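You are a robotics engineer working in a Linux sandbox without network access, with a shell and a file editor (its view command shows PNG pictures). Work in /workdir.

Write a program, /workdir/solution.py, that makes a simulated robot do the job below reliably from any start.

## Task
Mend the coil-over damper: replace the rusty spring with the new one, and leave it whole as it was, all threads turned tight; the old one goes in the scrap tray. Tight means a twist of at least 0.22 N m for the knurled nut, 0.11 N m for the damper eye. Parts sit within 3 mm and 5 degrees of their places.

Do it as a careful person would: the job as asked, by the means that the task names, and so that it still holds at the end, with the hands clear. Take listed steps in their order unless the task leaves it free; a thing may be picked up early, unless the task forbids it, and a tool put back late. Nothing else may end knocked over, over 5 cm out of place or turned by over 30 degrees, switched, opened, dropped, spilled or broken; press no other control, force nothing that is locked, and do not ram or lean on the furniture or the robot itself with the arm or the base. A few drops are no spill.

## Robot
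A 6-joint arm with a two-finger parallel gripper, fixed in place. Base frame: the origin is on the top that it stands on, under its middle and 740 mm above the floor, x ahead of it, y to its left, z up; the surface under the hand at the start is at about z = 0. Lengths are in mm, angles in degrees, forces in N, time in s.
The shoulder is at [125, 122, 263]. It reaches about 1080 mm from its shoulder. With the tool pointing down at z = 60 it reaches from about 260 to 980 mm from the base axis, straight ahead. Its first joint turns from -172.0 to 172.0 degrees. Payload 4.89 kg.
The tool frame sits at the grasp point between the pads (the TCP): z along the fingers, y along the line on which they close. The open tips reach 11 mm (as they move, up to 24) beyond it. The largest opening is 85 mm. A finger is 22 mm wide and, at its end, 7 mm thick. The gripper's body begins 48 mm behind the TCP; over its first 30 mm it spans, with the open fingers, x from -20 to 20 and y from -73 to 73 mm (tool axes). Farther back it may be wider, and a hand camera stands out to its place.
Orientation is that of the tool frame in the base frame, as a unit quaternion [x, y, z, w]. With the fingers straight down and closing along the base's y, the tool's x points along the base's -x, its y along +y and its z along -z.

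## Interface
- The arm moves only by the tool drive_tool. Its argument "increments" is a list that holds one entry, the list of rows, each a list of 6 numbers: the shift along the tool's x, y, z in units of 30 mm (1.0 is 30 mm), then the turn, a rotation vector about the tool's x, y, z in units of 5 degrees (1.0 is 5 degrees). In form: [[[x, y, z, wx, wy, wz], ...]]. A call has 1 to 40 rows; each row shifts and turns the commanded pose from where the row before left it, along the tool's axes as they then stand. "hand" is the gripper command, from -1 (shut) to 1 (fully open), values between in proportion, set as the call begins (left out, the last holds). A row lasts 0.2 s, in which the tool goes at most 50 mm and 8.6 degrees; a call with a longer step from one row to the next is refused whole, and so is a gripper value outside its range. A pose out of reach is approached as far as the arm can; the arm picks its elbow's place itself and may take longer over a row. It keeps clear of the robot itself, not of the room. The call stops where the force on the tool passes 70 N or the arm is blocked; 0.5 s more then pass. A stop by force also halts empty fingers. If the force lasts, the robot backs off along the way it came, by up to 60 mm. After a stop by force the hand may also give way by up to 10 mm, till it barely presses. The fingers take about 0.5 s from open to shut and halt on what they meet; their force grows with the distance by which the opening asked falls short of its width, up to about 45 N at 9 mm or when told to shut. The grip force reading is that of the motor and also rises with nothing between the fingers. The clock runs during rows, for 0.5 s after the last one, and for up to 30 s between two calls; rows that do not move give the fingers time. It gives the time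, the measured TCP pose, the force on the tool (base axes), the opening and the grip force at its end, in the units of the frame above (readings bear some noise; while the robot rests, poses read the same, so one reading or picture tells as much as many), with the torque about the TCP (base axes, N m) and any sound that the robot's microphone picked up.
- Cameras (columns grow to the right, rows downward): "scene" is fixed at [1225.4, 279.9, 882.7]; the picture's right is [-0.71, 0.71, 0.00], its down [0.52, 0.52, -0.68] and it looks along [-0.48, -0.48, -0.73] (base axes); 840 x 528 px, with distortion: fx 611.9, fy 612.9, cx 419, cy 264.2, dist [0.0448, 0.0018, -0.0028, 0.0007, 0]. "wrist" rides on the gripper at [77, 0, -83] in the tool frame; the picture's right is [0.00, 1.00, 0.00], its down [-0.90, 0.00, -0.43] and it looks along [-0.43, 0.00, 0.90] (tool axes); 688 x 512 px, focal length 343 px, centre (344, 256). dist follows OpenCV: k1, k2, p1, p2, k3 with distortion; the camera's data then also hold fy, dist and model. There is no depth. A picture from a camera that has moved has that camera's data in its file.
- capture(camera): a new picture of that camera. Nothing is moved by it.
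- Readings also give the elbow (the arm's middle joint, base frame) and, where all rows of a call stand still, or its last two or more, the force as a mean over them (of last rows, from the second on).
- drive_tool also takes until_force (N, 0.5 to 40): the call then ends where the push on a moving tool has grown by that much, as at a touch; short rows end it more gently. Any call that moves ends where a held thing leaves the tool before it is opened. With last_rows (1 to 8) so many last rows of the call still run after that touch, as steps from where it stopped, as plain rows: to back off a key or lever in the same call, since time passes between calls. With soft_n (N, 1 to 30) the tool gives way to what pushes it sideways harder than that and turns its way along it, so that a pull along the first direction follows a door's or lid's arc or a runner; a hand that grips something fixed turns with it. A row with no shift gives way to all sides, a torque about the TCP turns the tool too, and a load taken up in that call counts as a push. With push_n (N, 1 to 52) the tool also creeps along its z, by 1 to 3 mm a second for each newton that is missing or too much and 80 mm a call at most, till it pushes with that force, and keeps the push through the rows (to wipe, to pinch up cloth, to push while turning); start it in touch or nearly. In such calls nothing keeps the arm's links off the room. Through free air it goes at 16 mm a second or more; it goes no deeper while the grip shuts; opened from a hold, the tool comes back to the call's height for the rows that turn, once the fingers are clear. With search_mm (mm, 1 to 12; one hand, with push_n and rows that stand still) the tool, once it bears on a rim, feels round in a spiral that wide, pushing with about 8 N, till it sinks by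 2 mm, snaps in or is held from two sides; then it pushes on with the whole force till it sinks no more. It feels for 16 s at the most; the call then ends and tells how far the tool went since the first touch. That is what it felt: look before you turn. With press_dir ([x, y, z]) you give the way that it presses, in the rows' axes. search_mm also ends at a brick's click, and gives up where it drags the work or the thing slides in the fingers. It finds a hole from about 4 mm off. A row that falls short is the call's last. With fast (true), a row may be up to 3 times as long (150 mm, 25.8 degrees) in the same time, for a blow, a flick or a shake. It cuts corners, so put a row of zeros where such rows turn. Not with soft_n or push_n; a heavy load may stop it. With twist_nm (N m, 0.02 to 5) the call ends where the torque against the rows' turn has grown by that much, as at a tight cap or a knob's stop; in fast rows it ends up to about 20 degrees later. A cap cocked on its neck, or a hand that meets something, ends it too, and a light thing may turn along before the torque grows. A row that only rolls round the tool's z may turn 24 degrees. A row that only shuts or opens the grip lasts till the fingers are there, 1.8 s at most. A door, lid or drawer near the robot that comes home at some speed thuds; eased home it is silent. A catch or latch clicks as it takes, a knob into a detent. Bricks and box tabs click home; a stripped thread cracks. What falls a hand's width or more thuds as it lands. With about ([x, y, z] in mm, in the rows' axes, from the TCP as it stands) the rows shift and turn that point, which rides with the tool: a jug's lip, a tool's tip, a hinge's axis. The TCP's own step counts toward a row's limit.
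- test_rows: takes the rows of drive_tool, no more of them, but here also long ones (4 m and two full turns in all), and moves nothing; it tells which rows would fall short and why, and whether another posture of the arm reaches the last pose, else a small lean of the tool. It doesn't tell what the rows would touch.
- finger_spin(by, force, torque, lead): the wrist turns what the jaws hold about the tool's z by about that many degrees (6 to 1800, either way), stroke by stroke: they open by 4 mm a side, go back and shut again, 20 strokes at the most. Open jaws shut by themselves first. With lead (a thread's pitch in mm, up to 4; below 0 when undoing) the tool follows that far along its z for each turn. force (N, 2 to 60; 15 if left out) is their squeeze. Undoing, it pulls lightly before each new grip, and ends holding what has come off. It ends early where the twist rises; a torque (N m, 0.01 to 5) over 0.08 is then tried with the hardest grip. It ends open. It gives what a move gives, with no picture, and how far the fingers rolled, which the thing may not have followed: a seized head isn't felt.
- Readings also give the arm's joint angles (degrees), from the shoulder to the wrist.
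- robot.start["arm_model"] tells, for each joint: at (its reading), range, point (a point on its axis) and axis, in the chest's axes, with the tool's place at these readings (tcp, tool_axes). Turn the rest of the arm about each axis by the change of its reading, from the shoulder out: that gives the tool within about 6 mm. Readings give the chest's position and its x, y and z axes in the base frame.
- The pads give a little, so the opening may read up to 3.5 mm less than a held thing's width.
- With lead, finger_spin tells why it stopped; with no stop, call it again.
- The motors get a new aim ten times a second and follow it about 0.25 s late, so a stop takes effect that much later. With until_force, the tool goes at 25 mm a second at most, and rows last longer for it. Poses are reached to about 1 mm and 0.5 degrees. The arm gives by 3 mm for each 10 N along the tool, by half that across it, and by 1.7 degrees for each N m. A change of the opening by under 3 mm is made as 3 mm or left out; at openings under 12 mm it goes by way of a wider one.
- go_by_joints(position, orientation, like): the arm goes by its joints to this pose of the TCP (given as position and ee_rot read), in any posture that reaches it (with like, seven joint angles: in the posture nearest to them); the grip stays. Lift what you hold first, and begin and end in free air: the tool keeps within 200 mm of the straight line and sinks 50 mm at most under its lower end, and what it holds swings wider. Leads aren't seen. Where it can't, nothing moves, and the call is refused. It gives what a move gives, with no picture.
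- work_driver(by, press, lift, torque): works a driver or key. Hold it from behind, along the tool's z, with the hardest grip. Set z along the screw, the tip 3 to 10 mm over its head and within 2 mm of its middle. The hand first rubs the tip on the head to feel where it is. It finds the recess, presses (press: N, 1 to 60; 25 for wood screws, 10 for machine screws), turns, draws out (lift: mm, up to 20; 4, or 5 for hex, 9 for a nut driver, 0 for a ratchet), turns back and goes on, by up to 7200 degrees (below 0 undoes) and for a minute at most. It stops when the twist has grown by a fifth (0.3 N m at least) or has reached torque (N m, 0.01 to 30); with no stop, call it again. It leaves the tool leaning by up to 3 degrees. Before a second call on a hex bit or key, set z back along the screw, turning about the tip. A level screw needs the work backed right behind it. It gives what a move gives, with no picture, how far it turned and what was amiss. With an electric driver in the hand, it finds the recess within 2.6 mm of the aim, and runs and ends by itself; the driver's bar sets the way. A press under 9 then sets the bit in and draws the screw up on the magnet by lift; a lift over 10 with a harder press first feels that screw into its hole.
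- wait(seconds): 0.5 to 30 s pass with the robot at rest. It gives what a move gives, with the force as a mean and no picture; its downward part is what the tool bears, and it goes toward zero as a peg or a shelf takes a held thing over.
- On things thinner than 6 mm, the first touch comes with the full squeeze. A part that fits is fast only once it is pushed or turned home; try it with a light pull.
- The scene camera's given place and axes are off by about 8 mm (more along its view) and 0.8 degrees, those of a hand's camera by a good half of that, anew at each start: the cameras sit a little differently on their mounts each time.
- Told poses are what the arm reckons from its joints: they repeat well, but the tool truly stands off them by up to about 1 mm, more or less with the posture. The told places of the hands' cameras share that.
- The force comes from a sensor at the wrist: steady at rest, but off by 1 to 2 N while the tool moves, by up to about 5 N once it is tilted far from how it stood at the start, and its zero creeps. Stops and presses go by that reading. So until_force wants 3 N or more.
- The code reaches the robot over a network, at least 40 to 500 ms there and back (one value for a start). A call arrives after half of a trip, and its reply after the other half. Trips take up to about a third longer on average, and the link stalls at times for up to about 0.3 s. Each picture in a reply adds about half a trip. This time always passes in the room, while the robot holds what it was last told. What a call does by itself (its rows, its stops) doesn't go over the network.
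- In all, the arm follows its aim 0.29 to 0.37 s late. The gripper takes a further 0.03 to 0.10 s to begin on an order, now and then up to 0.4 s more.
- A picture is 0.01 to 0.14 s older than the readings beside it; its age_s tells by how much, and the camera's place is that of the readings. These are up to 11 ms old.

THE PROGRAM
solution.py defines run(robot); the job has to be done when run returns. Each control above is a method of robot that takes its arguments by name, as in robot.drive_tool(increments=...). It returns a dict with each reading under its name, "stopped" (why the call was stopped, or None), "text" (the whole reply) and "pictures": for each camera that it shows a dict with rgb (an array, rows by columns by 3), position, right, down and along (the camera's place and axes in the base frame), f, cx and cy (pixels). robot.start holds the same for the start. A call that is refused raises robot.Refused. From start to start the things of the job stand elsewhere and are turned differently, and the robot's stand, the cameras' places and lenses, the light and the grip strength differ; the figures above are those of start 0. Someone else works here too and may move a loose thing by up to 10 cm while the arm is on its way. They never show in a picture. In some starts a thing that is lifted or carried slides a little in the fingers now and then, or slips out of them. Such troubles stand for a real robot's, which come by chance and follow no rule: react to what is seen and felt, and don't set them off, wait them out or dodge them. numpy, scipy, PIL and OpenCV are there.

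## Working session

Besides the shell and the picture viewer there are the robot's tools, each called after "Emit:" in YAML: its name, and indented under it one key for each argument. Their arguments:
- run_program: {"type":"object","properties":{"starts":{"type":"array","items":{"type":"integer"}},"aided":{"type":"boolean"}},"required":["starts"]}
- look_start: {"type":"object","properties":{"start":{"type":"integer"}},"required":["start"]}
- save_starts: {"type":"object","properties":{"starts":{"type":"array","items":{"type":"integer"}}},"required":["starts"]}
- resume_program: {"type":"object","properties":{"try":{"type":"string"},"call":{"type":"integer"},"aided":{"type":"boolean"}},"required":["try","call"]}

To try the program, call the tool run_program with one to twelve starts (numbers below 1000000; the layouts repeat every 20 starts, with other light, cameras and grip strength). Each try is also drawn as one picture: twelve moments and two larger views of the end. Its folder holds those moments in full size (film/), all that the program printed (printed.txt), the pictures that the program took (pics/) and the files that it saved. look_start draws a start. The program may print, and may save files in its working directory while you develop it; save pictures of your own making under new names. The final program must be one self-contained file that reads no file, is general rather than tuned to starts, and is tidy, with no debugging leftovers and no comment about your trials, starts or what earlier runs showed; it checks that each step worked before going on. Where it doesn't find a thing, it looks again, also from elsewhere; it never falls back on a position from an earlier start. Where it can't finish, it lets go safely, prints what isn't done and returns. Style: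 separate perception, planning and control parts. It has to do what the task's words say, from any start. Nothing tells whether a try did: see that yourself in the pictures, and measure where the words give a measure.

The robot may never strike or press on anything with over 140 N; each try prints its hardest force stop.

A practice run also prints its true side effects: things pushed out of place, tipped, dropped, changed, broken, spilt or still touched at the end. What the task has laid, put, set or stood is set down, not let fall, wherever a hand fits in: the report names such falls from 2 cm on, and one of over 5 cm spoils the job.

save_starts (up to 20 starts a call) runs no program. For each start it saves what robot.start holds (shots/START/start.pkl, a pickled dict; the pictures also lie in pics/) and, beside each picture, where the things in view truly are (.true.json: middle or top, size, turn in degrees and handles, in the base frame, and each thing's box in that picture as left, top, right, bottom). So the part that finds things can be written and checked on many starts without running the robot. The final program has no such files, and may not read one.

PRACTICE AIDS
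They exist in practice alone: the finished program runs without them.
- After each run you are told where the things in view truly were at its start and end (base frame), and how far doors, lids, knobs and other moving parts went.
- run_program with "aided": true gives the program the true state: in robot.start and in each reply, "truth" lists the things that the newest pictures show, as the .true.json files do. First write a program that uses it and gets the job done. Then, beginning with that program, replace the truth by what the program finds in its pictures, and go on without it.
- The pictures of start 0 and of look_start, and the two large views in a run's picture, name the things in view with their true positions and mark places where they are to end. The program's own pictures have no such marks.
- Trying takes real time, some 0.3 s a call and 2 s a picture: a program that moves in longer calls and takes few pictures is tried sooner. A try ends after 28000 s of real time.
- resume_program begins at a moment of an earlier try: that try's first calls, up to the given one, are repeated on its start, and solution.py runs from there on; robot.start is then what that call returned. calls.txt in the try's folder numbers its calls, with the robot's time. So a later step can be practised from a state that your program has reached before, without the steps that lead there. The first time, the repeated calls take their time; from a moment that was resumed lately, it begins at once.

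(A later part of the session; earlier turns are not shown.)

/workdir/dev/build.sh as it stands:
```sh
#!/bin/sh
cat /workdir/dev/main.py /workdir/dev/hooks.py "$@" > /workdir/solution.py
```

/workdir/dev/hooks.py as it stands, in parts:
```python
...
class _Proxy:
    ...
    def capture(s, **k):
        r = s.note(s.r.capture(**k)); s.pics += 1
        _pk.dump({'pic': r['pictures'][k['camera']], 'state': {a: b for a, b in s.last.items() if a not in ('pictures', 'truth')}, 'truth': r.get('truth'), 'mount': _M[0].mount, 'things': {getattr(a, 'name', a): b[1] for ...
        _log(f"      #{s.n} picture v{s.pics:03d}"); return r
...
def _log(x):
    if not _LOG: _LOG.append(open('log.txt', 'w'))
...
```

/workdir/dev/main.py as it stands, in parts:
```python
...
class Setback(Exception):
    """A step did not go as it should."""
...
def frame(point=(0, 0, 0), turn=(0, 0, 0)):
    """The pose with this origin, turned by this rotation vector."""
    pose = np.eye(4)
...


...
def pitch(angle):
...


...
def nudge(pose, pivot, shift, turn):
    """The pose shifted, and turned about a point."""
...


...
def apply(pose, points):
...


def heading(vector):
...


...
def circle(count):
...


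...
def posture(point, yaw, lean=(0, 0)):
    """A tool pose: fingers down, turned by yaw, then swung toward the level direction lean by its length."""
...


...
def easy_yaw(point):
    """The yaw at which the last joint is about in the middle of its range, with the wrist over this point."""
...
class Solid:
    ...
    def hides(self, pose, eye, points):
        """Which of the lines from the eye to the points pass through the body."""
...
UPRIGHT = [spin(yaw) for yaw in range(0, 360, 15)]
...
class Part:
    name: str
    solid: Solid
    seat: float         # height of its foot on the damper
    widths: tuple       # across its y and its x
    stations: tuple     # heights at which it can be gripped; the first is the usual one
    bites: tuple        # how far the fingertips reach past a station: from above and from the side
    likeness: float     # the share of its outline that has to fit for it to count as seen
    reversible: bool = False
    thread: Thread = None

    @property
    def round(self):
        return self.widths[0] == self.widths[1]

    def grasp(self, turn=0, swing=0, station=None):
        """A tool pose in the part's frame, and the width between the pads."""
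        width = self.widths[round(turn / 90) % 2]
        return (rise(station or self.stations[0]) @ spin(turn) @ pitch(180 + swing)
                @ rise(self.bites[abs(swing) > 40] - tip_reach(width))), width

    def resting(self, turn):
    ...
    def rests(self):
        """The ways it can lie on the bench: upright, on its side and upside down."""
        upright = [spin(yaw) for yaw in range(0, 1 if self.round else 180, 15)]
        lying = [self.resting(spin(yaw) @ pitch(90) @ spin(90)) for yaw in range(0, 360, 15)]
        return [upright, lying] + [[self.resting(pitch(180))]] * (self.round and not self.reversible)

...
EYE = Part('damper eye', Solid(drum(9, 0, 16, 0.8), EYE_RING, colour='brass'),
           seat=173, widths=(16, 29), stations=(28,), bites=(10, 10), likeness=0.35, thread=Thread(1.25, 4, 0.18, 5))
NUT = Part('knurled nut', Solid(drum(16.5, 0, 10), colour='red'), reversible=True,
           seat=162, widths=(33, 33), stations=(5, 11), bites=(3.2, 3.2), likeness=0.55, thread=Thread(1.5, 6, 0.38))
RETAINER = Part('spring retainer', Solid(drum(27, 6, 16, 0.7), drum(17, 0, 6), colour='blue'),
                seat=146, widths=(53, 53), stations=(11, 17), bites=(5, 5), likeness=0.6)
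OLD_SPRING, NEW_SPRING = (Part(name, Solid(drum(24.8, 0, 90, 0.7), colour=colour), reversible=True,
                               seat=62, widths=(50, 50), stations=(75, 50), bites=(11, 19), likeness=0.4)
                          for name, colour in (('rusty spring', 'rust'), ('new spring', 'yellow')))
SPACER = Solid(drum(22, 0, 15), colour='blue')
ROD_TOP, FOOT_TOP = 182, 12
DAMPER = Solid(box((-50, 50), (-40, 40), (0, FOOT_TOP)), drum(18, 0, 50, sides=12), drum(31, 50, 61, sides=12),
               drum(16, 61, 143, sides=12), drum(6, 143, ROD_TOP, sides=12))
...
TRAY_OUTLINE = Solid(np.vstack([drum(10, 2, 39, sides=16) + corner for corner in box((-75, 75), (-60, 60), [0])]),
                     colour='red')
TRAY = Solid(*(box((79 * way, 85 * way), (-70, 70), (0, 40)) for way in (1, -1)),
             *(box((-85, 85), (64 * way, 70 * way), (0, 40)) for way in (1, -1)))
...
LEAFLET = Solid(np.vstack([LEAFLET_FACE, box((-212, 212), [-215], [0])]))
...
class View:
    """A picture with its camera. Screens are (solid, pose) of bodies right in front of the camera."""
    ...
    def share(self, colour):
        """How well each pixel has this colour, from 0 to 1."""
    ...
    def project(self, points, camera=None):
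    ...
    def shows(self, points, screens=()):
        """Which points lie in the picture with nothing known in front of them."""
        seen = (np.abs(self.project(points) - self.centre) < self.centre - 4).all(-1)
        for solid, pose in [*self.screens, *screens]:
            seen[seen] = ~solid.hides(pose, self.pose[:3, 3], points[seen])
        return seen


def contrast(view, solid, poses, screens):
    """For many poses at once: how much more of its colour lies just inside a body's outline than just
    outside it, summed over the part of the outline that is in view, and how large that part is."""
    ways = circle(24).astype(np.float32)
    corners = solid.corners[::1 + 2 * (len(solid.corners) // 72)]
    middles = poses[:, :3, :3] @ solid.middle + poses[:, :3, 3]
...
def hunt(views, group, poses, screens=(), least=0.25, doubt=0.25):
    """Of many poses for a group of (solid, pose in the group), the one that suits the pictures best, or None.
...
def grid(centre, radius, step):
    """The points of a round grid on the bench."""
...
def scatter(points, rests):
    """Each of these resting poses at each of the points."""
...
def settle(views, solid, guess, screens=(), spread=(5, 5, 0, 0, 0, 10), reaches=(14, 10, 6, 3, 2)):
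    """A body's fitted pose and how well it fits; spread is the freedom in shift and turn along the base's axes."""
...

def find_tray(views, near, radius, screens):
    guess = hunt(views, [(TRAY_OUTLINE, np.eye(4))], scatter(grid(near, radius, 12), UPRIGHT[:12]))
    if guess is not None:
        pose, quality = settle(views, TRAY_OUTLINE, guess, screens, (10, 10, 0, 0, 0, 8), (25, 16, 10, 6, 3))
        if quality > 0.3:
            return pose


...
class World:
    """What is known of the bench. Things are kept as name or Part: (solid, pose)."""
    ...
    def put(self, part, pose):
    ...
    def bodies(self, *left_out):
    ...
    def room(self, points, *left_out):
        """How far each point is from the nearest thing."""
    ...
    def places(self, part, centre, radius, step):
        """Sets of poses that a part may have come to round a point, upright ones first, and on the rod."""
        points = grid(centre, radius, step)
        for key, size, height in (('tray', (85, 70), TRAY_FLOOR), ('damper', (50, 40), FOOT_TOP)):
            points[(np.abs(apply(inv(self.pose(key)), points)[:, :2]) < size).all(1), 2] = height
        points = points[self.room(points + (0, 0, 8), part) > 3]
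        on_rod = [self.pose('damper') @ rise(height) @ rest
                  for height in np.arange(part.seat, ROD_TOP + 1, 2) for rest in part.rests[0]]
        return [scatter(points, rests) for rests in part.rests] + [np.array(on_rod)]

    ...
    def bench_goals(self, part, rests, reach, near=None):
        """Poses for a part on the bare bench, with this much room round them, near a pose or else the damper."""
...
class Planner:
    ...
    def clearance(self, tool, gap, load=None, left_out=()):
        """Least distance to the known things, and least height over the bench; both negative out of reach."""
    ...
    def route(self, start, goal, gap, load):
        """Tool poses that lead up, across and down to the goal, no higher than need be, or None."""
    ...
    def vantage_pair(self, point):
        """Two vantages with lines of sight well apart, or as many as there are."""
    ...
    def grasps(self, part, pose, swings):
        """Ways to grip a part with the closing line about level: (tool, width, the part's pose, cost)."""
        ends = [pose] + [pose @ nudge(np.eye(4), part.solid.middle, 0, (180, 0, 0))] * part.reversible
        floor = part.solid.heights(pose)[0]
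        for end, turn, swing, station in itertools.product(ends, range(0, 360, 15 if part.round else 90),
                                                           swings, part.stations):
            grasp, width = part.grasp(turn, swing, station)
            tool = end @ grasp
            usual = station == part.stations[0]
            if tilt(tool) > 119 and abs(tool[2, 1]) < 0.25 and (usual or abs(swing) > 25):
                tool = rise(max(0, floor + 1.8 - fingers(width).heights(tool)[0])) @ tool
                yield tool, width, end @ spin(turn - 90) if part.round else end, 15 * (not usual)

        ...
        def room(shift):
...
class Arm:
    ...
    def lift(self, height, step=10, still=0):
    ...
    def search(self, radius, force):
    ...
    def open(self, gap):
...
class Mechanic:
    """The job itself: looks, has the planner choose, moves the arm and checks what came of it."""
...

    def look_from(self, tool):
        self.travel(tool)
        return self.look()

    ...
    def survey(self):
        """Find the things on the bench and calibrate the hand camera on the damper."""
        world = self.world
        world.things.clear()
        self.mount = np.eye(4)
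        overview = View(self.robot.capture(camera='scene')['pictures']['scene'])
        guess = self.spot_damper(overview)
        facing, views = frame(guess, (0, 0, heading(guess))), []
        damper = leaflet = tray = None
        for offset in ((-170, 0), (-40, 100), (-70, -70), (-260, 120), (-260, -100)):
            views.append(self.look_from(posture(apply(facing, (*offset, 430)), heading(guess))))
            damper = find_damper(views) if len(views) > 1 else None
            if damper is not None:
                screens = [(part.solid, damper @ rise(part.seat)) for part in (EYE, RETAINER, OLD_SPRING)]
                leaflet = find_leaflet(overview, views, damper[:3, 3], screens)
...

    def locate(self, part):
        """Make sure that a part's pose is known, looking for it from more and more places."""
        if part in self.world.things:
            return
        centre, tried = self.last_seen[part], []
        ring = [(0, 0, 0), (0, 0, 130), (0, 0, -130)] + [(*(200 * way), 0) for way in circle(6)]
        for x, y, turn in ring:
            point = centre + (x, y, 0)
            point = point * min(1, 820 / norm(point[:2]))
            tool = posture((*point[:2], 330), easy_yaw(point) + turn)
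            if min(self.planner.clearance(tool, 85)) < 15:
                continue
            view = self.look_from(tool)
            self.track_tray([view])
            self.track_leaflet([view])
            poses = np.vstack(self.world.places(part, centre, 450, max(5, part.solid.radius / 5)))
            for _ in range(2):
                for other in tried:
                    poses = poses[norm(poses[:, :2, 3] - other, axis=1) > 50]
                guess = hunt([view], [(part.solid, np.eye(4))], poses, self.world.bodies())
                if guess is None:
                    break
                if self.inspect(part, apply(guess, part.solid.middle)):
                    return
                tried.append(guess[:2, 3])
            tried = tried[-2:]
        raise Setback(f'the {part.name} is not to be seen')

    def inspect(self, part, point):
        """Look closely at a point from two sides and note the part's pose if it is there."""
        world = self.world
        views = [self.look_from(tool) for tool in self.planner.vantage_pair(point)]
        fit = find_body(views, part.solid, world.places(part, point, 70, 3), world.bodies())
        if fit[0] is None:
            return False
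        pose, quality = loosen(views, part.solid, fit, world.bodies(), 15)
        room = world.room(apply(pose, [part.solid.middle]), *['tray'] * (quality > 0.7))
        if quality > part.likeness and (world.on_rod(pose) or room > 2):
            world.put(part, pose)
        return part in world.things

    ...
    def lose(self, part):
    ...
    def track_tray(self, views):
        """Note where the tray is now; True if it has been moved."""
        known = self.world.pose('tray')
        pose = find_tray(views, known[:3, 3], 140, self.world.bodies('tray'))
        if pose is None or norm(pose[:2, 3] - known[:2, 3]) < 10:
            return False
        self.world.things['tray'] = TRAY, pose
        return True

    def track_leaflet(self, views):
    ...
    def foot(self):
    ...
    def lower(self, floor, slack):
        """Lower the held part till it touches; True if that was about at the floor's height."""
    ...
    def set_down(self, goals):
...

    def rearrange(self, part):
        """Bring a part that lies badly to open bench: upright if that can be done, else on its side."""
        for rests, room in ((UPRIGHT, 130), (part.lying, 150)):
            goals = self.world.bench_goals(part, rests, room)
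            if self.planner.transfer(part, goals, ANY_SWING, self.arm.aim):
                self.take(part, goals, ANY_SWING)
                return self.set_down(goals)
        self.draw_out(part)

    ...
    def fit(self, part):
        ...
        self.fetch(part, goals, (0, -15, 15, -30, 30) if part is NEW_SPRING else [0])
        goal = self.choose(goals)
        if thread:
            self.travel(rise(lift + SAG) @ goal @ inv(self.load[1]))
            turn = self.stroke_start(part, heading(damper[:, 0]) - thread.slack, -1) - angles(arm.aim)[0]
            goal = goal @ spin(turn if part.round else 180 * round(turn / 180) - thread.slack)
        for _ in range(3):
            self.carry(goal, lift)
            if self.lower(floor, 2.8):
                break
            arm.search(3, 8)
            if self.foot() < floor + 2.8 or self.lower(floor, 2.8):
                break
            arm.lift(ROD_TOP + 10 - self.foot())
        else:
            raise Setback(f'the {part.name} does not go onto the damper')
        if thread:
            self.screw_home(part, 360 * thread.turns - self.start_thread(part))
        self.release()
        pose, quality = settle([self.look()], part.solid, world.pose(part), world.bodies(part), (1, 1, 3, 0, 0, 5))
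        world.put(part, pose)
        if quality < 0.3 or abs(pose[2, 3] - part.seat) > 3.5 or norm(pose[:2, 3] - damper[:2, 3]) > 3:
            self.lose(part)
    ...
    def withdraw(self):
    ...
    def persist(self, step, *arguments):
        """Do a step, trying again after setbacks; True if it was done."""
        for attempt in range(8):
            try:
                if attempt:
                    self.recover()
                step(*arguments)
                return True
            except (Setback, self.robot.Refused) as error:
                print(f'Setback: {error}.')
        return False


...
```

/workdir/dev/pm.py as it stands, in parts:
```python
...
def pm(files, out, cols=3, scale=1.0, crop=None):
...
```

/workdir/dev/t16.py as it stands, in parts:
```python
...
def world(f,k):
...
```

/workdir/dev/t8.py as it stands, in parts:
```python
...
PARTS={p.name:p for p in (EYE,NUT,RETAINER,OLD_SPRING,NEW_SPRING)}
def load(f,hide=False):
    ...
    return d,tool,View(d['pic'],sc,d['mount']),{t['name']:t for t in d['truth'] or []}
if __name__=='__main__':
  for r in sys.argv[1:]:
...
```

```bash
cd /workdir && cp dev/main.py dev/main_v4.py && python - <<'E'
p='dev/main.py'; s=open(p).read()
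def rep(a,b,n=1):
    global s
    assert s.count(a)==n,(a,s.count(a))
    s=s.replace(a,b)
# --- symmetric parts
rep("""    reversible: bool = False
    thread: Thread = None
""","""    symmetric: bool = False     # its two ends look alike
    thread: Thread = None
""")
rep("""        return self.widths[0] == self.widths[1]

""","""        return self.widths[0] == self.widths[1]

    @property
    def flip(self):
        \"\"\"The change of pose that turns it upside down in its place.\"\"\"
        return nudge(np.eye(4), self.solid.middle, 0, (180, 0, 0))

""")
rep("[[self.resting(pitch(180))]] * (self.round and not self.reversible)","[[self.flip]] * (self.round and not self.symmetric)")
rep("reversible=True","symmetric=True",2)
rep("""        ends = [pose] + [pose @ nudge(np.eye(4), part.solid.middle, 0, (180, 0, 0))] * part.reversible
""","""        ends = [pose] + [pose @ part.flip] * (part.symmetric and not part.thread)
""")
rep("""            if self.lower(floor, 2.8):
                break
            arm.search(3, 8)
""","""            if self.lower(floor, 2.8):
                break
            if thread and part.symmetric and self.foot() < floor:
                self.park_inverted()
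                raise Setback(f'the {part.name} finds no thread this way up')
            arm.search(3, 8)
""")
rep('''    def rearrange(self, part):
''','''    def park_inverted(self):
        """Take the held part off the rod and set it down, noted as upside down so that it gets turned over."""
        part, hold = self.load
        self.load = part, hold @ part.flip
        self.arm.lift(ROD_TOP + 15 - self.foot())
        self.set_down(self.world.bench_goals(part, [turn @ part.flip for turn in UPRIGHT], 150))

    def rearrange(self, part):
''')
# --- tray tracking
rep('''def find_tray(views, near, radius, screens):
    guess = hunt(views, [(TRAY_OUTLINE, np.eye(4))], scatter(grid(near, radius, 12), UPRIGHT[:12]))
    if guess is not None:
        pose, quality = settle(views, TRAY_OUTLINE, guess, screens, (10, 10, 0, 0, 0, 8), (25, 16, 10, 6, 3))
        if quality > 0.3:
            return pose
''','''def fit_tray(views, guess, screens):
    return settle(views, TRAY_OUTLINE, guess, screens, (10, 10, 0, 0, 0, 8), (25, 16, 10, 6, 3))


def find_tray(views, near, radius, screens, least=0.3):
    guess = hunt(views, [(TRAY_OUTLINE, np.eye(4))], scatter(grid(near, radius, 12), UPRIGHT[:12]))
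    if guess is not None:
        pose, quality = fit_tray(views, guess, screens)
        if quality > least:
            return pose
''')
rep('''        known = self.world.pose('tray')
        pose = find_tray(views, known[:3, 3], 140, self.world.bodies('tray'))
        if pose is None or''','''        known, screens = self.world.pose('tray'), self.world.bodies('tray')
        pose, quality = fit_tray(views, known, screens)
        if quality < 0.8:
            pose = find_tray(views, known[:3, 3], 140, screens, max(0.3, quality + 0.15))
        if pose is None or''')
# --- wider search
old=s[s.index("    def locate(self, part):"):s.index("    def inspect(self, part, point):")]
rep(old,'''    def near_views(self, part, offsets):
        """Views from above, at these (x, y, turn) from where a part was last seen, with poses it may have there."""
        centre = self.last_seen[part]
        for x, y, turn in offsets:
            point = centre + (x, y, 0)
            point = point * min(1, 820 / norm(point[:2]))
            tool = posture((*point[:2], 330), easy_yaw(point) + turn)
            if min(self.planner.clearance(tool, 85)) > 15:
                view = self.look_from(tool)
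                self.track_tray([view])
                self.track_leaflet([view])
                yield view, np.vstack(self.world.places(part, centre, 450, max(5, part.solid.radius / 5)))

    def far_views(self, part):
        """The fixed camera's view, with poses on the open bench that a part may have rolled to, a region at a time."""
        self.withdraw()
        view = self.overview()
        for way in [(0, 0), *(700 * circle(6))]:
            poses = np.vstack(self.world.places(part, self.last_seen[part] + (*way, 0), 450, 7))
            yield view, poses[view.amid_bench(poses[:, :3, 3])]

    def locate(self, part):
        """Make sure that a part's pose is known, looking for it from more and more places."""
        if part in self.world.things:
            return
        tried = []
        for view, poses in itertools.chain(self.near_views(part, [(0, 0, turn) for turn in (0, 130, -130)]),
                                           self.far_views(part),
                                           self.near_views(part, [(*(200 * way), 0) for way in circle(6)])):
            for _ in range(2):
                for other in tried:
                    poses = poses[norm(poses[:, :2, 3] - other, axis=1) > 50]
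                guess = hunt([view], [(part.solid, np.eye(4))], poses, self.world.bodies()) if len(poses) else None
                if guess is None:
                    break
                if self.inspect(part, apply(guess, part.solid.middle)):
                    return
                tried.append(guess[:2, 3])
            tried = tried[-2:]
        raise Setback(f'the {part.name} is not to be seen')

''')
rep('''    def look_from(self, tool):
''','''    def overview(self):
        return View(self.robot.capture(camera='scene')['pictures']['scene'])

    def look_from(self, tool):
''')
rep("overview = View(self.robot.capture(camera='scene')['pictures']['scene'])\n        guess","overview = self.overview()\n        guess")
rep('''            seen[seen] = ~solid.hides(pose, self.pose[:3, 3], points[seen])
        return seen
''','''            seen[seen] = ~solid.hides(pose, self.pose[:3, 3], points[seen])
        return seen

    def amid_bench(self, points):
        """Which points the picture shows with mostly bare bench round them."""
        around = cv2.blur(self.share('bench'), (81, 81))
        u, v = self.project(points).clip(0, np.array(around.shape[::-1]) - 1).astype(int).T
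        return self.shows(points) & (around[v, u] > 0.6)
''')
open(p,'w').write(s)
E
awk 'length>120' dev/main.py
cat > dev/t17.py <<'E'
import sys; sys.path.insert(0,'dev')
from t8 import *
import json
SOL={'damper':DAMPER,'tray':TRAY,'leaflet':LEAFLET,'spacer':SPACER}
def world_of(d):
    w=World()
    for k,p in d['things'].items():
        if k in PARTS: w.put(PARTS[k],p)
        else: w.things[k]=SOL[k],p
    return w
if __name__=='__main__':
  class Mk(Mechanic):
    def __init__(s,w): s.world=w
  for run,true,lo,hi in (('017_start46',frame((1030.5,-155,0)),47,120),('016_start46',frame((1030.5,-155,0)),32,100)):
    tray=true
    for i in range(lo,hi):
        d,tool,v,T=load(f'runs/{run}/v{i:03d}.pkl')
        if abs(tool[2,3]-330)>3: continue
        w=world_of(d); w.things['tray']=TRAY,tray
        m=Mk(w); r=m.track_tray([v]); tray=w.pose('tray')
        print(run,i,r,np.round(tray[:2,3]),round(heading(tray[:,0])), round(fit_tray([v],tray,w.bodies('tray'))[1],2))
E
python dev/t17.py; python -c "
from PIL import Image; print(Image.open('runs/017_start46/film/08_1039s.png').size, Image.open('runs/017_start46/pics/001_scene.png').size)"; cat runs/017_start46/pics/001_scene.json
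```

```text
017_start46 47 False [1030. -155.] 0 0.91
017_start46 52 False [1030. -155.] 0 0.71
017_start46 57 False [1030. -155.] 0 0.0
017_start46 58 False [1030. -155.] 0 0.98
017_start46 59 False [1030. -155.] 0 0.88
017_start46 62 False [1030. -155.] 0 0.85
017_start46 67 False [1030. -155.] 0 0.95
017_start46 70 False [1030. -155.] 0 0.94
017_start46 75 False [1030. -155.] 0 0.83
017_start46 80 False [1030. -155.] 0 0.85
017_start46 85 False [1030. -155.] 0 0.72
017_start46 90 False [1030. -155.] 0 0.0
017_start46 91 False [1030. -155.] 0 0.98
017_start46 92 False [1030. -155.] 0 0.86
017_start46 95 False [1030. -155.] 0 0.82
017_start46 100 False [1030. -155.] 0 0.95
017_start46 103 False [1030. -155.] 0 1.0
017_start46 108 False [1030. -155.] 0 0.86
017_start46 113 False [1030. -155.] 0 0.85
017_start46 118 False [1030. -155.] 0 0.71
016_start46 32 True [1041. -142.] 2 0.97
016_start46 37 False [1041. -142.] 2 0.74
016_start46 42 False [1041. -142.] 2 0.93
016_start46 43 False [1041. -142.] 2 0.99
016_start46 48 False [1041. -142.] 2 0.77
016_start46 53 False [1041. -142.] 2 0.76
016_start46 58 False [1041. -142.] 2 0.99
016_start46 63 False [1041. -142.] 2 0.9
016_start46 68 False [1041. -142.] 2 0.95
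016_start46 69 False [1041. -142.] 2 1.0
016_start46 74 False [1041. -142.] 2 0.76
016_start46 79 False [1041. -142.] 2 0.93
016_start46 80 False [1041. -142.] 2 0.99
016_start46 85 False [1041. -142.] 2 0.74
016_start46 90 False [1041. -142.] 2 0.77
016_start46 95 False [1041. -142.] 2 0.99
016_start46 98 False [1041. -142.] 2 0.88
(640, 400) (840, 528)
{"position": [838.6, 200.5, 1067.6], "right": [-0.9091, 0.4165, 0.0], "down": [0.3967, 0.8659, -0.3047], "along": [-0.1269, -0.277, -0.9525], "f": 695.6, "cx": 419.0, "cy": 264.2, "fy": 696.6, "dist": [0.0448, 0.0018, -0.0028, 0.0007, 0], "model": "radial", "age_s": 0.063}
```

```bash
cd /workdir && cat > dev/t18.py <<'E'
import sys; sys.path.insert(0,'dev')
from t17 import *
from PIL import Image
import os
from pm import pm
ims=[]
for run in sys.argv[1:]:
    cam=json.load(open(f'runs/{run}/pics/001_scene.json'))
    fs=sorted(glob.glob(f'runs/{run}/film/*.png'))
    d=pickle.load(open(f'runs/{run}/v020.pkl','rb')); w=world_of(d)
    f=fs[-1] if '46' in run else fs[6]
    rgb=np.array(Image.open(f).convert('RGB').resize((840,528)))
    v=View(dict(cam,rgb=rgb)); im=rgb.copy()
    P=grid((600,-200),900,25); ok=v.amid_bench(P)
    for u in v.project(P[ok]).astype(int): cv2.circle(im,tuple(u.tolist()),1,(0,255,0),-1)
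    for part,col in ((NUT,(255,0,0)),(EYE,(255,255,0)),(RETAINER,(0,255,255)),(OLD_SPRING,(255,0,255))):
        known=w.things.pop(part,None); t=time.time()
        for way in [(0,0),*(700*circle(6))]:
            poses=np.vstack(w.places(part,np.array([650,-230,100.])+(*way,0),450,7)); poses=poses[v.amid_bench(poses[:,:3,3])]
            g=hunt([v],[(part.solid,np.eye(4))],poses,w.bodies()) if len(poses) else None
            if g is not None:
                print(run,part.name,np.round(g[:3,3]),'known',None if known is None else np.round(known[1][:3,3]))
                cv2.circle(im,tuple(v.project(g[None,:3,3])[0].astype(int).tolist()),14,col,1)
        print(' t',round(time.time()-t,1))
        if known: w.things[part]=known
    ims.append(im)
pm(ims,'/tmp/a.png',2,0.9)
E
python dev/t18.py 017_start46 017_start50 016_start57 016_start59
```

```text
017_start46 knurled nut [1100.  -67.   16.] known [ 600. -254.    0.]
 t 0.7
017_start46 damper eye [711.  13.   0.] known [720.  -5.  -0.]
017_start46 damper eye [847. 245.   9.] known [720.  -5.  -0.]
 t 1.2
017_start46 spring retainer [ 789. -178.   39.] known None
017_start46 spring retainer [998.  94.   0.] known None
 t 0.7
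017_start46 rusty spring [229. 195.  25.] known [ 810. -155.   62.]
 t 0.7
 t 0.6
017_start50 damper eye [ 634. -176.    0.] known [ 651. -185.    0.]
017_start50 damper eye [1110. -281.    9.] known [ 651. -185.    0.]
017_start50 damper eye [1054.  -60.    0.] known [ 651. -185.    0.]
017_start50 damper eye [701. 216.   9.] known [ 651. -185.    0.]
 t 1.4
017_start50 spring retainer [ 679. -260.   27.] known None
017_start50 spring retainer [990.  92.  27.] known None
 t 0.6
017_start50 rusty spring [ 790. -144.   37.] known [ 810. -155.   62.]
 t 0.9
016_start57 knurled nut [ 716. -851.   20.] known [ 555. -563.    0.]
016_start57 knurled nut [ 716. -851.   20.] known [ 555. -563.    0.]
 t 0.6
016_start57 damper eye [ 445. -484.    0.] known [ 455. -472.    0.]
016_start57 damper eye [ 270. -526.    0.] known [ 455. -472.    0.]
016_start57 damper eye [ 445. -481.    0.] known [ 455. -472.    0.]
016_start57 damper eye [ 809. -502.    0.] known [ 455. -472.    0.]
 t 1.2
016_start57 spring retainer [ 207. -543.   27.] known None
016_start57 spring retainer [ 206. -539.   27.] known None
 t 0.7
016_start57 rusty spring [ 144. -200.   25.] known [ 464. -682.   62.]
 t 0.7
016_start59 knurled nut [ 919. -317.   20.] known [ 680. -105.    0.]
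016_start59 knurled nut [ 919. -317.   20.] known [ 680. -105.    0.]
 t 0.6
016_start59 damper eye [704. -99.   0.] known [ 600. -255.   -0.]
 t 1.3
016_start59 spring retainer [ 789. -328.   27.] known None
016_start59 spring retainer [ 760. -255.  160.] known None
016_start59 spring retainer [ 760. -255.  160.] known None
016_start59 spring retainer [ 760. -255.  160.] known None
016_start59 spring retainer [ 760. -255.  160.] known None
016_start59 spring retainer [ 760. -255.  160.] known None
016_start59 spring retainer [ 760. -255.  160.] known None
 t 0.7
016_start59 rusty spring [1028. -341.   29.] known [ 760. -255.   62.]
016_start59 rusty spring [1028. -341.   29.] known [ 760. -255.   62.]
016_start59 rusty spring [173.  36.  25.] known [ 760. -255.   62.]
016_start59 rusty spring [173.  39.  25.] known [ 760. -255.   62.]
 t 0.7
```

View /tmp/a.png

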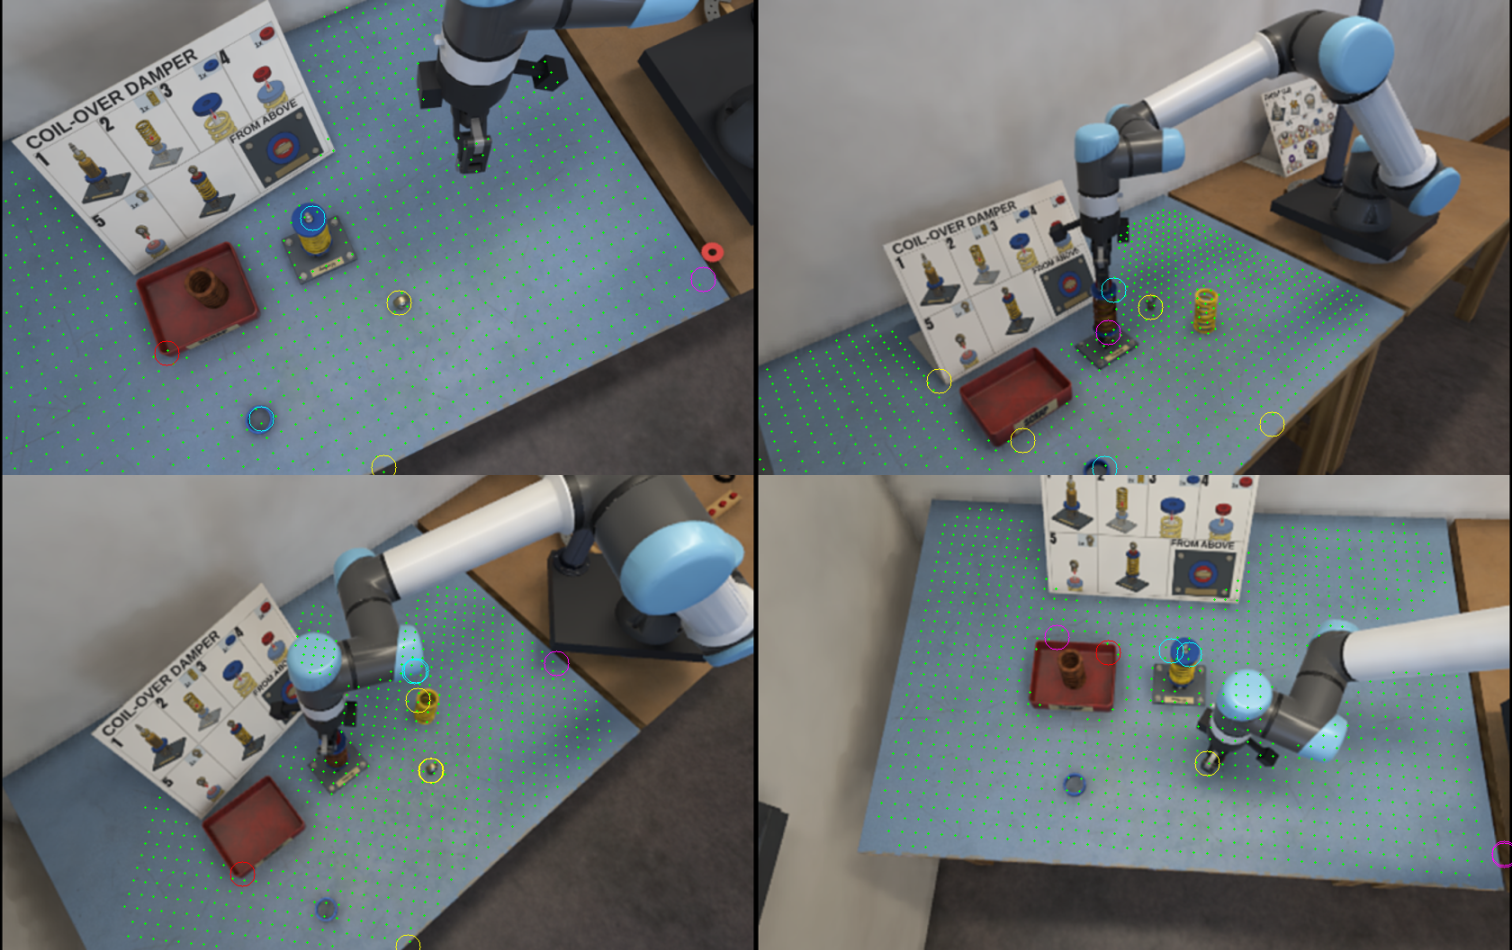

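```bash
cd /workdir && python - <<'E'
p='dev/main.py'; s=open(p).read()
def rep(a,b,n=1):
    global s
    assert s.count(a)==n,(a,s.count(a))
    s=s.replace(a,b)
rep("points = points[self.room(points + (0, 0, 8), part) > 3]","points = points[(self.room(points + (0, 0, 8), part) > 3) & (norm(points, axis=1) > 300)]")
rep("""        views = [self.look_from(tool) for tool in self.planner.vantage_pair(point)]
""","""        views = [self.look_from(tool) for tool in self.planner.vantage_pair(point)
                 if self.planner.route(self.arm.aim, tool, self.arm.gap, None)]
""")
rep("for attempt in range(8):","for attempt in range(10):")
open(p,'w').write(s)
E
cat > dev/flip.py <<'E'


# ---- development only: have the nut really turned over, and the eye looked for far from where it is
_remove = Mechanic.remove; _did = set()
def _remove2(s, part):
    _remove(s, part)
    if part is NUT and 'n' not in _did:
        _did.add('n'); s.world.put(NUT, s.world.pose(NUT) @ NUT.flip); _log('  ** belief flipped')
    if part is RETAINER and 'e' not in _did:
        _did.add('e'); p = s.world.pose(EYE)[:3, 3]; s.lose(EYE)
        d = s.world.pose('damper')[:3, 3]; u = (d - p) / norm(d - p)
        s.last_seen[EYE] = max((p + 470 * np.r_[w, 0] for w in circle(12)), key=lambda q: -abs(norm(q) - 600) + 0.5 * q[1])
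        _log(f'  ** eye lost, at {p.round()}, last seen {s.last_seen[EYE].round()}'); s.locate(EYE)
Mechanic.remove = _remove2
E
sh dev/build.sh dev/flip.py
```

```text
(no output)
```

Emit:
run_program:
  starts: [0,17,19,12]
  aided: true

```text
start 0: the program ran to its end; ended at 1765 s after 1252 calls; force stops 0; side effects: none; picture: runs/018_start0/film.png
truly, at the start (base frame, mm): new spring middle [620.0, -234.0, 45.0], turned -122.0 degrees; spring retainer middle [810.0, -155.0, 154.0], turned 180.0 degrees; knurled nut middle [810.0, -155.0, 167.0], turned -180.0 degrees; damper eye middle [810.0, -155.0, 194.0], turned 180.0 degrees; rusty spring middle [810.0, -155.0, 107.0], turned 180.0 degrees; scrap tray top [1030.0, -155.0, 4.0], turned 180.0 degrees
truly, at the end (base frame, mm): new spring middle [810.0, -155.0, 107.0], turned -121.0 degrees; spring retainer middle [810.0, -155.0, 154.0], turned 166.0 degrees; knurled nut middle [769.0, 35.0, 16.0], turned -90.0 degrees; damper eye middle [650.0, -95.0, 21.0], turned 180.0 degrees; rusty spring middle [1009.0, -156.0, 49.0], turned 179.0 degrees; scrap tray top [1030.0, -155.0, 4.0], turned -180.0 degrees
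Setback: the knurled nut cannot be gripped as it has to be.
Setback: the knurled nut cannot be gripped as it has to be.
Setback: the knurled nut cannot be gripped as it has to be.
Setback: the knurled nut cannot be gripped as it has to be.
Setback: the knurled nut cannot be gripped as it has to be.
Setback: the knurled nut cannot be gripped as it has to be.
Setback: the knurled nut cannot be gripped as it has to be.
Setback: the knurled nut cannot be gripped as it has to be.
Setback: the knurled nut cannot be gripped as it has to be.
Setback: the knurled nut cannot be gripped as it has to be.
Not done: fit the knurled nut; fit the damper eye.

start 17: the program ran to its end; ended at 1745 s after 1254 calls; force stops 0; side effects: none; picture: runs/018_start17/film.png
truly, at the start (base frame, mm): new spring middle [317.0, -496.0, 45.0], turned -144.0 degrees; spring retainer middle [463.0, -682.0, 154.0], turned 135.0 degrees; knurled nut middle [463.0, -682.0, 167.0], turned 135.0 degrees; damper eye middle [463.0, -682.0, 194.0], turned 135.0 degrees; rusty spring middle [463.0, -682.0, 107.0], turned 135.0 degrees; scrap tray top [619.0, -838.0, 4.0], turned 135.0 degrees
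truly, at the end (base frame, mm): new spring middle [463.0, -682.0, 107.0], turned -160.0 degrees; spring retainer middle [463.0, -683.0, 154.0], turned 120.0 degrees; knurled nut middle [612.0, -561.0, 16.0], turned 31.0 degrees; damper eye middle [454.0, -472.0, 21.0], turned 120.0 degrees; rusty spring middle [617.0, -839.0, 49.0], turned 165.0 degrees; scrap tray top [619.0, -838.0, 4.0], turned 135.0 degrees
Setback: the knurled nut cannot be gripped as it has to be.
Setback: the knurled nut cannot be gripped as it has to be.
Setback: the knurled nut cannot be gripped as it has to be.
Setback: the knurled nut cannot be gripped as it has to be.
Setback: the knurled nut cannot be gripped as it has to be.
Setback: the knurled nut cannot be gripped as it has to be.
Setback: the knurled nut cannot be gripped as it has to be.
Setback: the knurled nut cannot be gripped as it has to be.
Setback: the knurled nut cannot be gripped as it has to be.
Setback: the knurled nut cannot be gripped as it has to be.
Not done: fit the knurled nut; fit the damper eye.

start 19: the program ran to its end; ended at 1390 s after 808 calls; force stops 0; side effects: none; picture: runs/018_start19/film.png
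truly, at the start (base frame, mm): new spring middle [814.0, -69.0, 45.0], turned -93.0 degrees; spring retainer middle [760.0, -255.0, 154.0], turned 180.0 degrees; knurled nut middle [760.0, -255.0, 167.0], turned -180.0 degrees; damper eye middle [760.0, -255.0, 194.0], turned 180.0 degrees; rusty spring middle [760.0, -255.0, 107.0], turned 180.0 degrees; scrap tray top [980.0, -255.0, 4.0], turned 180.0 degrees
truly, at the end (base frame, mm): new spring middle [761.0, -255.0, 107.0], turned -110.0 degrees; spring retainer middle [760.0, -255.0, 154.0], turned 180.0 degrees; knurled nut middle [760.0, -255.0, 167.0], turned -125.0 degrees; damper eye middle [760.0, -255.0, 194.0], turned -178.0 degrees; rusty spring middle [982.0, -257.0, 49.0], turned -180.0 degrees
Setback: the knurled nut finds no thread this way up.
Setback: the knurled nut is not where it was.
Setback: the knurled nut finds no thread this way up.
Setback: the knurled nut cannot be brought there as it is held.
Setback: the knurled nut finds no thread this way up.
Setback: the knurled nut cannot be brought there as it is held.
Setback: the knurled nut is not where it was.
Setback: the knurled nut finds no thread this way up.
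The damper is mended and the rusty spring is scrapped.

start 12: the program ran to its end; ended at 1074 s after 585 calls; force stops 0; side effects: none; picture: runs/018_start12/film.png
truly, at the start (base frame, mm): new spring middle [790.0, -37.0, 45.0], turned 141.0 degrees; spring retainer middle [760.0, -155.0, 154.0], turned 180.0 degrees; knurled nut middle [760.0, -155.0, 167.0], turned -180.0 degrees; damper eye middle [760.0, -155.0, 194.0], turned 180.0 degrees; rusty spring middle [760.0, -155.0, 107.0], turned 180.0 degrees; scrap tray top [980.0, -155.0, 4.0], turned 180.0 degrees
truly, at the end (base frame, mm): new spring middle [760.0, -155.0, 107.0], turned 124.0 degrees; spring retainer middle [760.0, -155.0, 154.0], turned 164.0 degrees; knurled nut middle [613.0, 79.0, 5.0], turned 21.0 degrees; damper eye middle [600.0, -145.0, 21.0], turned 180.0 degrees; rusty spring middle [982.0, -156.0, 49.0], turned -180.0 degrees; scrap tray top [980.0, -155.0, 4.0], turned 180.0 degrees
Setback: the fingers did not close on the part.
Setback: the knurled nut is not where it was.
Setback: the knurled nut finds no thread this way up.
Setback: the fingers did not close on the part.
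Setback: the knurled nut finds no thread this way up.
Setback: the knurled nut is not where it was.
Setback: the knurled nut finds no thread this way up.
Setback: the fingers did not close on the part.
Setback: the knurled nut finds no thread this way up.
Setback: the fingers did not close on the part.
Not done: fit the knurled nut; fit the damper eye.
```

```bash
cd /workdir; F='measure_hold\|check_hold\|^      #\|find_body\|take(\|carry('; for r in 0 12; do echo "#### $r"; awk '/== fit \(knurled/{f=1} f' runs/018_start$r/log.txt | grep -v "$F" | cut -c1-200 | head -62; done; grep -A22 'eye lost' runs/018_start0/log.txt | grep -v "$F" | cut -c1-160
```

```text
#### 0
== fit (knurled nut) at call 271
  transfer(knurled nut) -> None [0.0s]
== rearrange (knurled nut) at call 271
  transfer(knurled nut) -> None [0.1s]
  transfer(knurled nut) -> Plan(tool=<[764.9, -8.9, 25.9] yaw -15 lean [-43.0, 12.0]> gap=59) [0.2s]
  transfer(knurled nut) -> Plan(tool=<[764.9, -8.9, 25.9] yaw -15 lean [-43.0, 12.0]> gap=59) [0.1s]
  settle() -> (<[751.9, -5.3, 10.0] yaw -178 lean [-0.0, 0.0]>, 0.82) [0.0s]
  recheck(knurled nut) -> 0.61 [0.1s] TRUE [751.0, -5.0, 5.0] yaw 146.0 tilt 0 err [0.9, -0.3, 0.0]
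  transfer(knurled nut) -> Plan(tool=<[765.5, -9.0, 25.9] yaw -15 lean [-43.0, 12.0]> gap=59) [0.2s]
  settle() -> (<[751.9, -5.1, 10.0] yaw -180 lean [-0.0, 0.0]>, 0.70) [0.0s]
  recheck(knurled nut) -> 0.25 [0.1s] TRUE [751.0, -5.0, 5.0] yaw 146.0 tilt 0 err [0.9, -0.1, 0.0]
  choose(knurled nut) -> <[765.3, 35.0, 16.5] head -90.0 tilt 90.0> [0.0s] TRUE [751.0, -5.0, 30.0] yaw 147.0 tilt 0 err [0.9, -0.5, 1.6]
  lower(knurled nut) -> True [0.0s] TRUE [769.0, 35.0, 17.0] yaw 89.0 tilt 90 err [-0.3, -0.0, -0.0] foot 0.5
  settle() -> (<[765.0, 33.7, 16.5] head -90.0 tilt 90.0>, 1.00) [0.0s]
  recheck(knurled nut) -> 1.79 [0.0s] TRUE [769.0, 34.0, 17.0] yaw 90.0 tilt 90 err [1.0, -0.3, -0.5]
  rearrange(knurled nut) -> None [1.1s] TRUE [769.0, 34.0, 17.0] yaw 90.0 tilt 90 err [1.0, -0.3, -0.5]
  transfer(knurled nut) -> None [0.0s]
== rearrange (knurled nut) at call 290
  transfer(knurled nut) -> None [0.5s]
  transfer(knurled nut) -> Plan(tool=<[770.0, 33.7, 36.4] yaw 0 lean [-0.0, -0.0]> gap=59) [0.1s]
  transfer(knurled nut) -> Plan(tool=<[770.0, 33.7, 36.4] yaw 0 lean [-0.0, -0.0]> gap=59) [0.1s]
  settle() -> (<[764.3, 33.5, 16.5] head -90.4 tilt 90.0>, 1.00) [0.0s]
  recheck(knurled nut) -> 0.82 [0.0s] TRUE [769.0, 34.0, 17.0] yaw 90.0 tilt 90 err [0.3, -0.5, -0.5]
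  transfer(knurled nut) -> Plan(tool=<[769.3, 33.5, 36.4] yaw -0 lean [0.0, -0.0]> gap=59) [0.1s]
  settle() -> (<[764.3, 33.8, 16.5] head -90.3 tilt 90.0>, 0.94) [0.0s]
  recheck(knurled nut) -> 0.33 [0.1s] TRUE [769.0, 34.0, 17.0] yaw 90.0 tilt 90 err [0.3, -0.2, -0.5]
  choose(knurled nut) -> <[765.3, 35.0, 16.5] head -90.0 tilt 90.0> [0.0s] TRUE [768.0, 33.0, 41.0] yaw 90.0 tilt 90 err [1.2, 0.5, -0.5]
  lower(knurled nut) -> True [0.0s] TRUE [770.0, 35.0, 17.0] yaw 92.0 tilt 89 err [0.5, 0.2, -0.7] foot -0.2
  settle() -> (<[765.2, 44.1, 16.5] head -90.4 tilt 90.0>, 1.00) [0.0s]
  recheck(knurled nut) -> 8.95 [0.1s] TRUE [770.0, 44.0, 17.0] yaw -90.0 tilt 90 err [0.2, 0.1, -0.5]
  rearrange(knurled nut) -> None [1.2s] TRUE [770.0, 44.0, 17.0] yaw -90.0 tilt 90 err [0.2, 0.1, -0.5]
  transfer(knurled nut) -> None [0.0s]
== rearrange (knurled nut) at call 309
  transfer(knurled nut) -> None [0.5s]
  transfer(knurled nut) -> Plan(tool=<[770.2, 44.1, 36.4] yaw -0 lean [0.0, -0.0]> gap=59) [0.1s]
  transfer(knurled nut) -> Plan(tool=<[770.2, 44.1, 36.4] yaw -0 lean [0.0, -0.0]> gap=59) [0.1s]
  settle() -> (<[765.3, 43.8, 16.5] head -90.2 tilt 90.0>, 1.00) [0.0s]
  recheck(knurled nut) -> 0.36 [0.1s] TRUE [770.0, 44.0, 17.0] yaw -90.0 tilt 90 err [0.3, -0.2, -0.5]
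  transfer(knurled nut) -> Plan(tool=<[770.3, 43.8, 36.4] yaw -0 lean [0.0, -0.0]> gap=59) [0.1s]
  settle() -> (<[765.4, 43.7, 16.5] head -90.2 tilt 90.0>, 0.94) [0.0s]
  recheck(knurled nut) -> 0.16 [0.1s] TRUE [770.0, 44.0, 17.0] yaw -90.0 tilt 90 err [0.4, -0.3, -0.5]
  choose(knurled nut) -> <[765.3, 35.0, 16.5] head -90.0 tilt 90.0> [0.0s] TRUE [770.0, 43.0, 41.0] yaw -90.0 tilt 90 err [1.0, 0.6, -0.1]
  lower(knurled nut) -> True [0.0s] TRUE [769.0, 35.0, 17.0] yaw -93.0 tilt 89 err [1.2, -0.2, -0.7] foot -0.2
  settle() -> (<[764.8, 34.8, 16.5] head -90.0 tilt 90.0>, 1.00) [0.0s]
  recheck(knurled nut) -> 0.44 [0.1s] TRUE [769.0, 35.0, 17.0] yaw -90.0 tilt 90 err [0.8, -0.2, -0.5]
  rearrange(knurled nut) -> None [1.2s] TRUE [769.0, 35.0, 17.0] yaw -90.0 tilt 90 err [0.8, -0.2, -0.5]
  transfer(knurled nut) -> None [0.0s]
== rearrange (knurled nut) at call 328
  transfer(knurled nut) -> None [0.5s]
  transfer(knurled nut) -> Plan(tool=<[769.8, 34.8, 36.4] yaw -0 lean [0.0, -0.0]> gap=59) [0.1s]
  transfer(knurled nut) -> Plan(tool=<[769.8, 34.8, 36.4] yaw -0 lean [0.0, -0.0]> gap=59) [0.1s]
  settle() -> (<[764.9, 34.7, 16.5] head -89.9 tilt 90.0>, 1.00) [0.0s]
  recheck(knurled nut) -> 0.19 [0.1s] TRUE [769.0, 35.0, 17.0] yaw -90.0 tilt 90 err [0.9, -0.3, -0.5]
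  transfer(knurled nut) -> Plan(tool=<[769.9, 34.7, 36.4] yaw 0 lean [0.0, 0.0]> gap=59) [0.1s]
  settle() -> (<[765.2, 34.9, 16.5] head -89.9 tilt 90.0>, 0.88) [0.0s]
  recheck(knurled nut) -> 0.38 [0.1s] TRUE [769.0, 35.0, 17.0] yaw -90.0 tilt 90 err [1.2, -0.1, -0.5]
  choose(knurled nut) -> <[765.3, 35.0, 16.5] head -90.0 tilt 90.0> [0.0s] TRUE [769.0, 34.0, 41.0] yaw -90.0 tilt 90 err [0.7, 0.1, -0.3]
  lower(knurled nut) -> True [0.0s] TRUE [769.0, 35.0, 17.0] yaw -93.0 tilt 89 err [1.1, -0.5, -0.2] foot 0.3
  settle() -> (<[764.9, 34.3, 16.5] head -90.2 tilt 90.0>, 1.00) [0.0s]
  recheck(knurled nut) -> 0.41 [0.0s] TRUE [769.0, 34.0, 17.0] yaw -90.0 tilt 90 err [0.9, 0.3, -0.5]
  rearrange(knurled nut) -> None [1.2s] TRUE [769.0, 34.0, 17.0] yaw -90.0 tilt 90 err [0.9, 0.3, -0.5]
  transfer(knurled nut) -> None [0.0s]
#### 12
== fit (knurled nut) at call 237
  transfer(knurled nut) -> None [0.0s]
== rearrange (knurled nut) at call 237
  transfer(knurled nut) -> None [0.1s]
  transfer(knurled nut) -> Plan(tool=<[673.5, -8.6, 25.9] yaw -15 lean [-43.0, 12.0]> gap=59) [0.1s]
  transfer(knurled nut) -> Plan(tool=<[673.5, -8.6, 25.9] yaw -15 lean [-43.0, 12.0]> gap=59) [0.1s]
  settle() -> (<[660.4, -4.9, 10.0] yaw -179 lean [0.0, -0.0]>, 0.75) [0.0s]
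  recheck(knurled nut) -> 0.51 [0.0s] TRUE [660.0, -5.0, 5.0] yaw 149.0 tilt 0 err [0.4, 0.1, 0.0]
  transfer(knurled nut) -> Plan(tool=<[674.0, -8.5, 25.9] yaw -15 lean [-43.0, 12.0]> gap=59) [0.1s]
  settle() -> (<[660.6, -5.0, 10.0] yaw -179 lean [0.0, -0.0]>, 0.81) [0.0s]
  recheck(knurled nut) -> 0.15 [0.0s] TRUE [660.0, -5.0, 5.0] yaw 149.0 tilt 0 err [0.6, 0.0, 0.0]
  choose(knurled nut) -> <[634.5, 65.2, 16.5] head -90.0 tilt 90.0> [0.0s] TRUE [660.0, -5.0, 29.0] yaw 149.0 tilt 0 err [0.6, -0.0, 2.0]
  lower(knurled nut) -> True [0.0s] TRUE [639.0, 65.0, 17.0] yaw 87.0 tilt 91 err [0.5, -0.1, -0.4] foot 0.0
  settle() -> (<[634.2, 69.5, 16.5] head -90.4 tilt 90.0>, 1.00) [0.0s]
  recheck(knurled nut) -> 4.64 [0.0s] TRUE [639.0, 70.0, 17.0] yaw 90.0 tilt 90 err [0.2, -0.5, -0.5]
  rearrange(knurled nut) -> None [0.8s] TRUE [639.0, 70.0, 17.0] yaw 90.0 tilt 90 err [0.2, -0.5, -0.5]
  transfer(knurled nut) -> None [0.0s]
== rearrange (knurled nut) at call 256
  transfer(knurled nut) -> Plan(tool=<[659.3, 69.3, 30.6] yaw -0 lean [-45.0, 0.0]> gap=59) [0.6s]
  transfer(knurled nut) -> Plan(tool=<[659.3, 69.3, 30.6] yaw -0 lean [-45.0, 0.0]> gap=59) [0.6s]
  settle() -> (<[633.9, 70.2, 16.5] head -90.2 tilt 90.0>, 0.71) [0.0s]
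  recheck(knurled nut) -> 0.81 [0.0s] TRUE [639.0, 70.0, 17.0] yaw 90.0 tilt 90 err [-0.1, 0.2, -0.5]
  transfer(knurled nut) -> Plan(tool=<[659.0, 70.1, 30.6] yaw -0 lean [-45.0, 0.0]> gap=59) [0.5s]
  settle() -> (<[634.0, 70.4, 16.5] head -90.7 tilt 90.0>, 0.49) [0.0s]
  settle() -> (<[633.1, 70.1, 17.3] head -90.4 tilt 94.5>, 0.69) [0.0s]
  recheck(knurled nut) -> 2.27 [0.1s] TRUE [639.0, 70.0, 17.0] yaw 90.0 tilt 90 err [-0.9, 0.1, -0.1]
  !! take: the fingers did not close on the part
  !! rearrange: the fingers did not close on the part
  !! fit: the fingers did not close on the part
== recover () at call 263
  recover() -> None [0.0s]
== fit (knurled nut) at call 266
  transfer(knurled nut) -> None [0.0s]
== rearrange (knurled nut) at call 266
  transfer(knurled nut) -> Plan(tool=<[659.2, 69.9, 29.4] yaw -0 lean [-49.0, 0.0]> gap=59) [0.5s]
  transfer(knurled nut) -> Plan(tool=<[659.2, 69.9, 29.4] yaw -0 lean [-49.0, 0.0]> gap=59) [0.5s]
  settle() -> (<[633.1, 70.1, 17.3] head -90.4 tilt 94.5>, 0.00) [0.0s]
  settle() -> (<[633.1, 70.1, 17.3] head -90.4 tilt 94.5>, 0.00) [0.0s]
  !! recheck: the knurled nut is not where it was
  !! take: the knurled nut is not where it was
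  !! rearrange: the knurled nut is not where it was
  !! fit: the knurled nut is not where it was
== recover () at call 269
  recover() -> None [0.0s]
== fit (knurled nut) at call 272
  settle() -> (<[977.0, -164.1, -0.0] head -5.0 tilt 0.0>, 0.71) [0.0s]
  settle() -> (<[977.1, -164.6, -0.0] head -4.9 tilt 0.0>, 0.67) [0.0s]
  find_tray() -> None [0.0s]
  track_tray() -> False [0.1s]
  settle() -> (<[653.9, -281.6, 0.0] head -9.5 tilt 0.0>, 1.00) [0.0s]
== inspect (knurled nut, [538.1, 185.1, 16.5]) at call 274
  settle() -> (<[545.8, 187.9, 0.0] head 0.5 tilt 0.0>, 0.20) [0.0s]
  settle() -> (<[535.3, 180.9, 16.5] head 131.1 tilt 90.0>, 0.96) [0.0s]
  settle() -> (<[535.0, 180.8, 16.9] head 131.1 tilt 91.3>, 0.87) [0.0s]
  inspect(knurled nut) -> True [0.4s] TRUE [540.0, 184.0, 17.0] yaw -50.0 tilt 90 err [-0.9, 0.2, -0.5]
  transfer(knurled nut) -> None [0.0s]
== rearrange (knurled nut) at call 278
  transfer(knurled nut) -> Plan(tool=<[554.2, 197.4, 30.6] yaw 41 lean [-34.0, -30.0]> gap=59) [1.1s]
  transfer(knurled nut) -> Plan(tool=<[554.2, 197.4, 30.6] yaw 41 lean [-34.0, -30.0]> gap=59) [1.1s]
  settle() -> (<[535.8, 181.2, 16.5] head 130.4 tilt 90.0>, 0.86) [0.0s]
  recheck(knurled nut) -> 0.81 [0.0s] TRUE [540.0, 184.0, 17.0] yaw -50.0 tilt 90 err [-0.4, 0.5, -0.5]
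  transfer(knurled nut) -> Plan(tool=<[554.9, 197.5, 30.6] yaw 40 lean [-34.0, -29.0]> gap=59) [0.7s]
  ** eye lost, at [651. -95.  -0.], last seen [416. 312.  -0.]
  settle() -> (<[1033.1, -155.9, -0.0] head -0.2 tilt 0.0>, 0.00) [0.0s]
  find_tray() -> None [0.0s]
  track_tray() -> False [0.0s]
  settle() -> (<[912.5, -288.3, 0.0] head 11.7 tilt 0.0>, 0.00) [0.0s]
== inspect (damper eye, [725.6, 227.0, 21.3]) at call 173
  inspect(damper eye) -> False [1.2s]
== inspect (damper eye, [315.6, 227.0, 21.3]) at call 177
  inspect(damper eye) -> False [1.5s]
```

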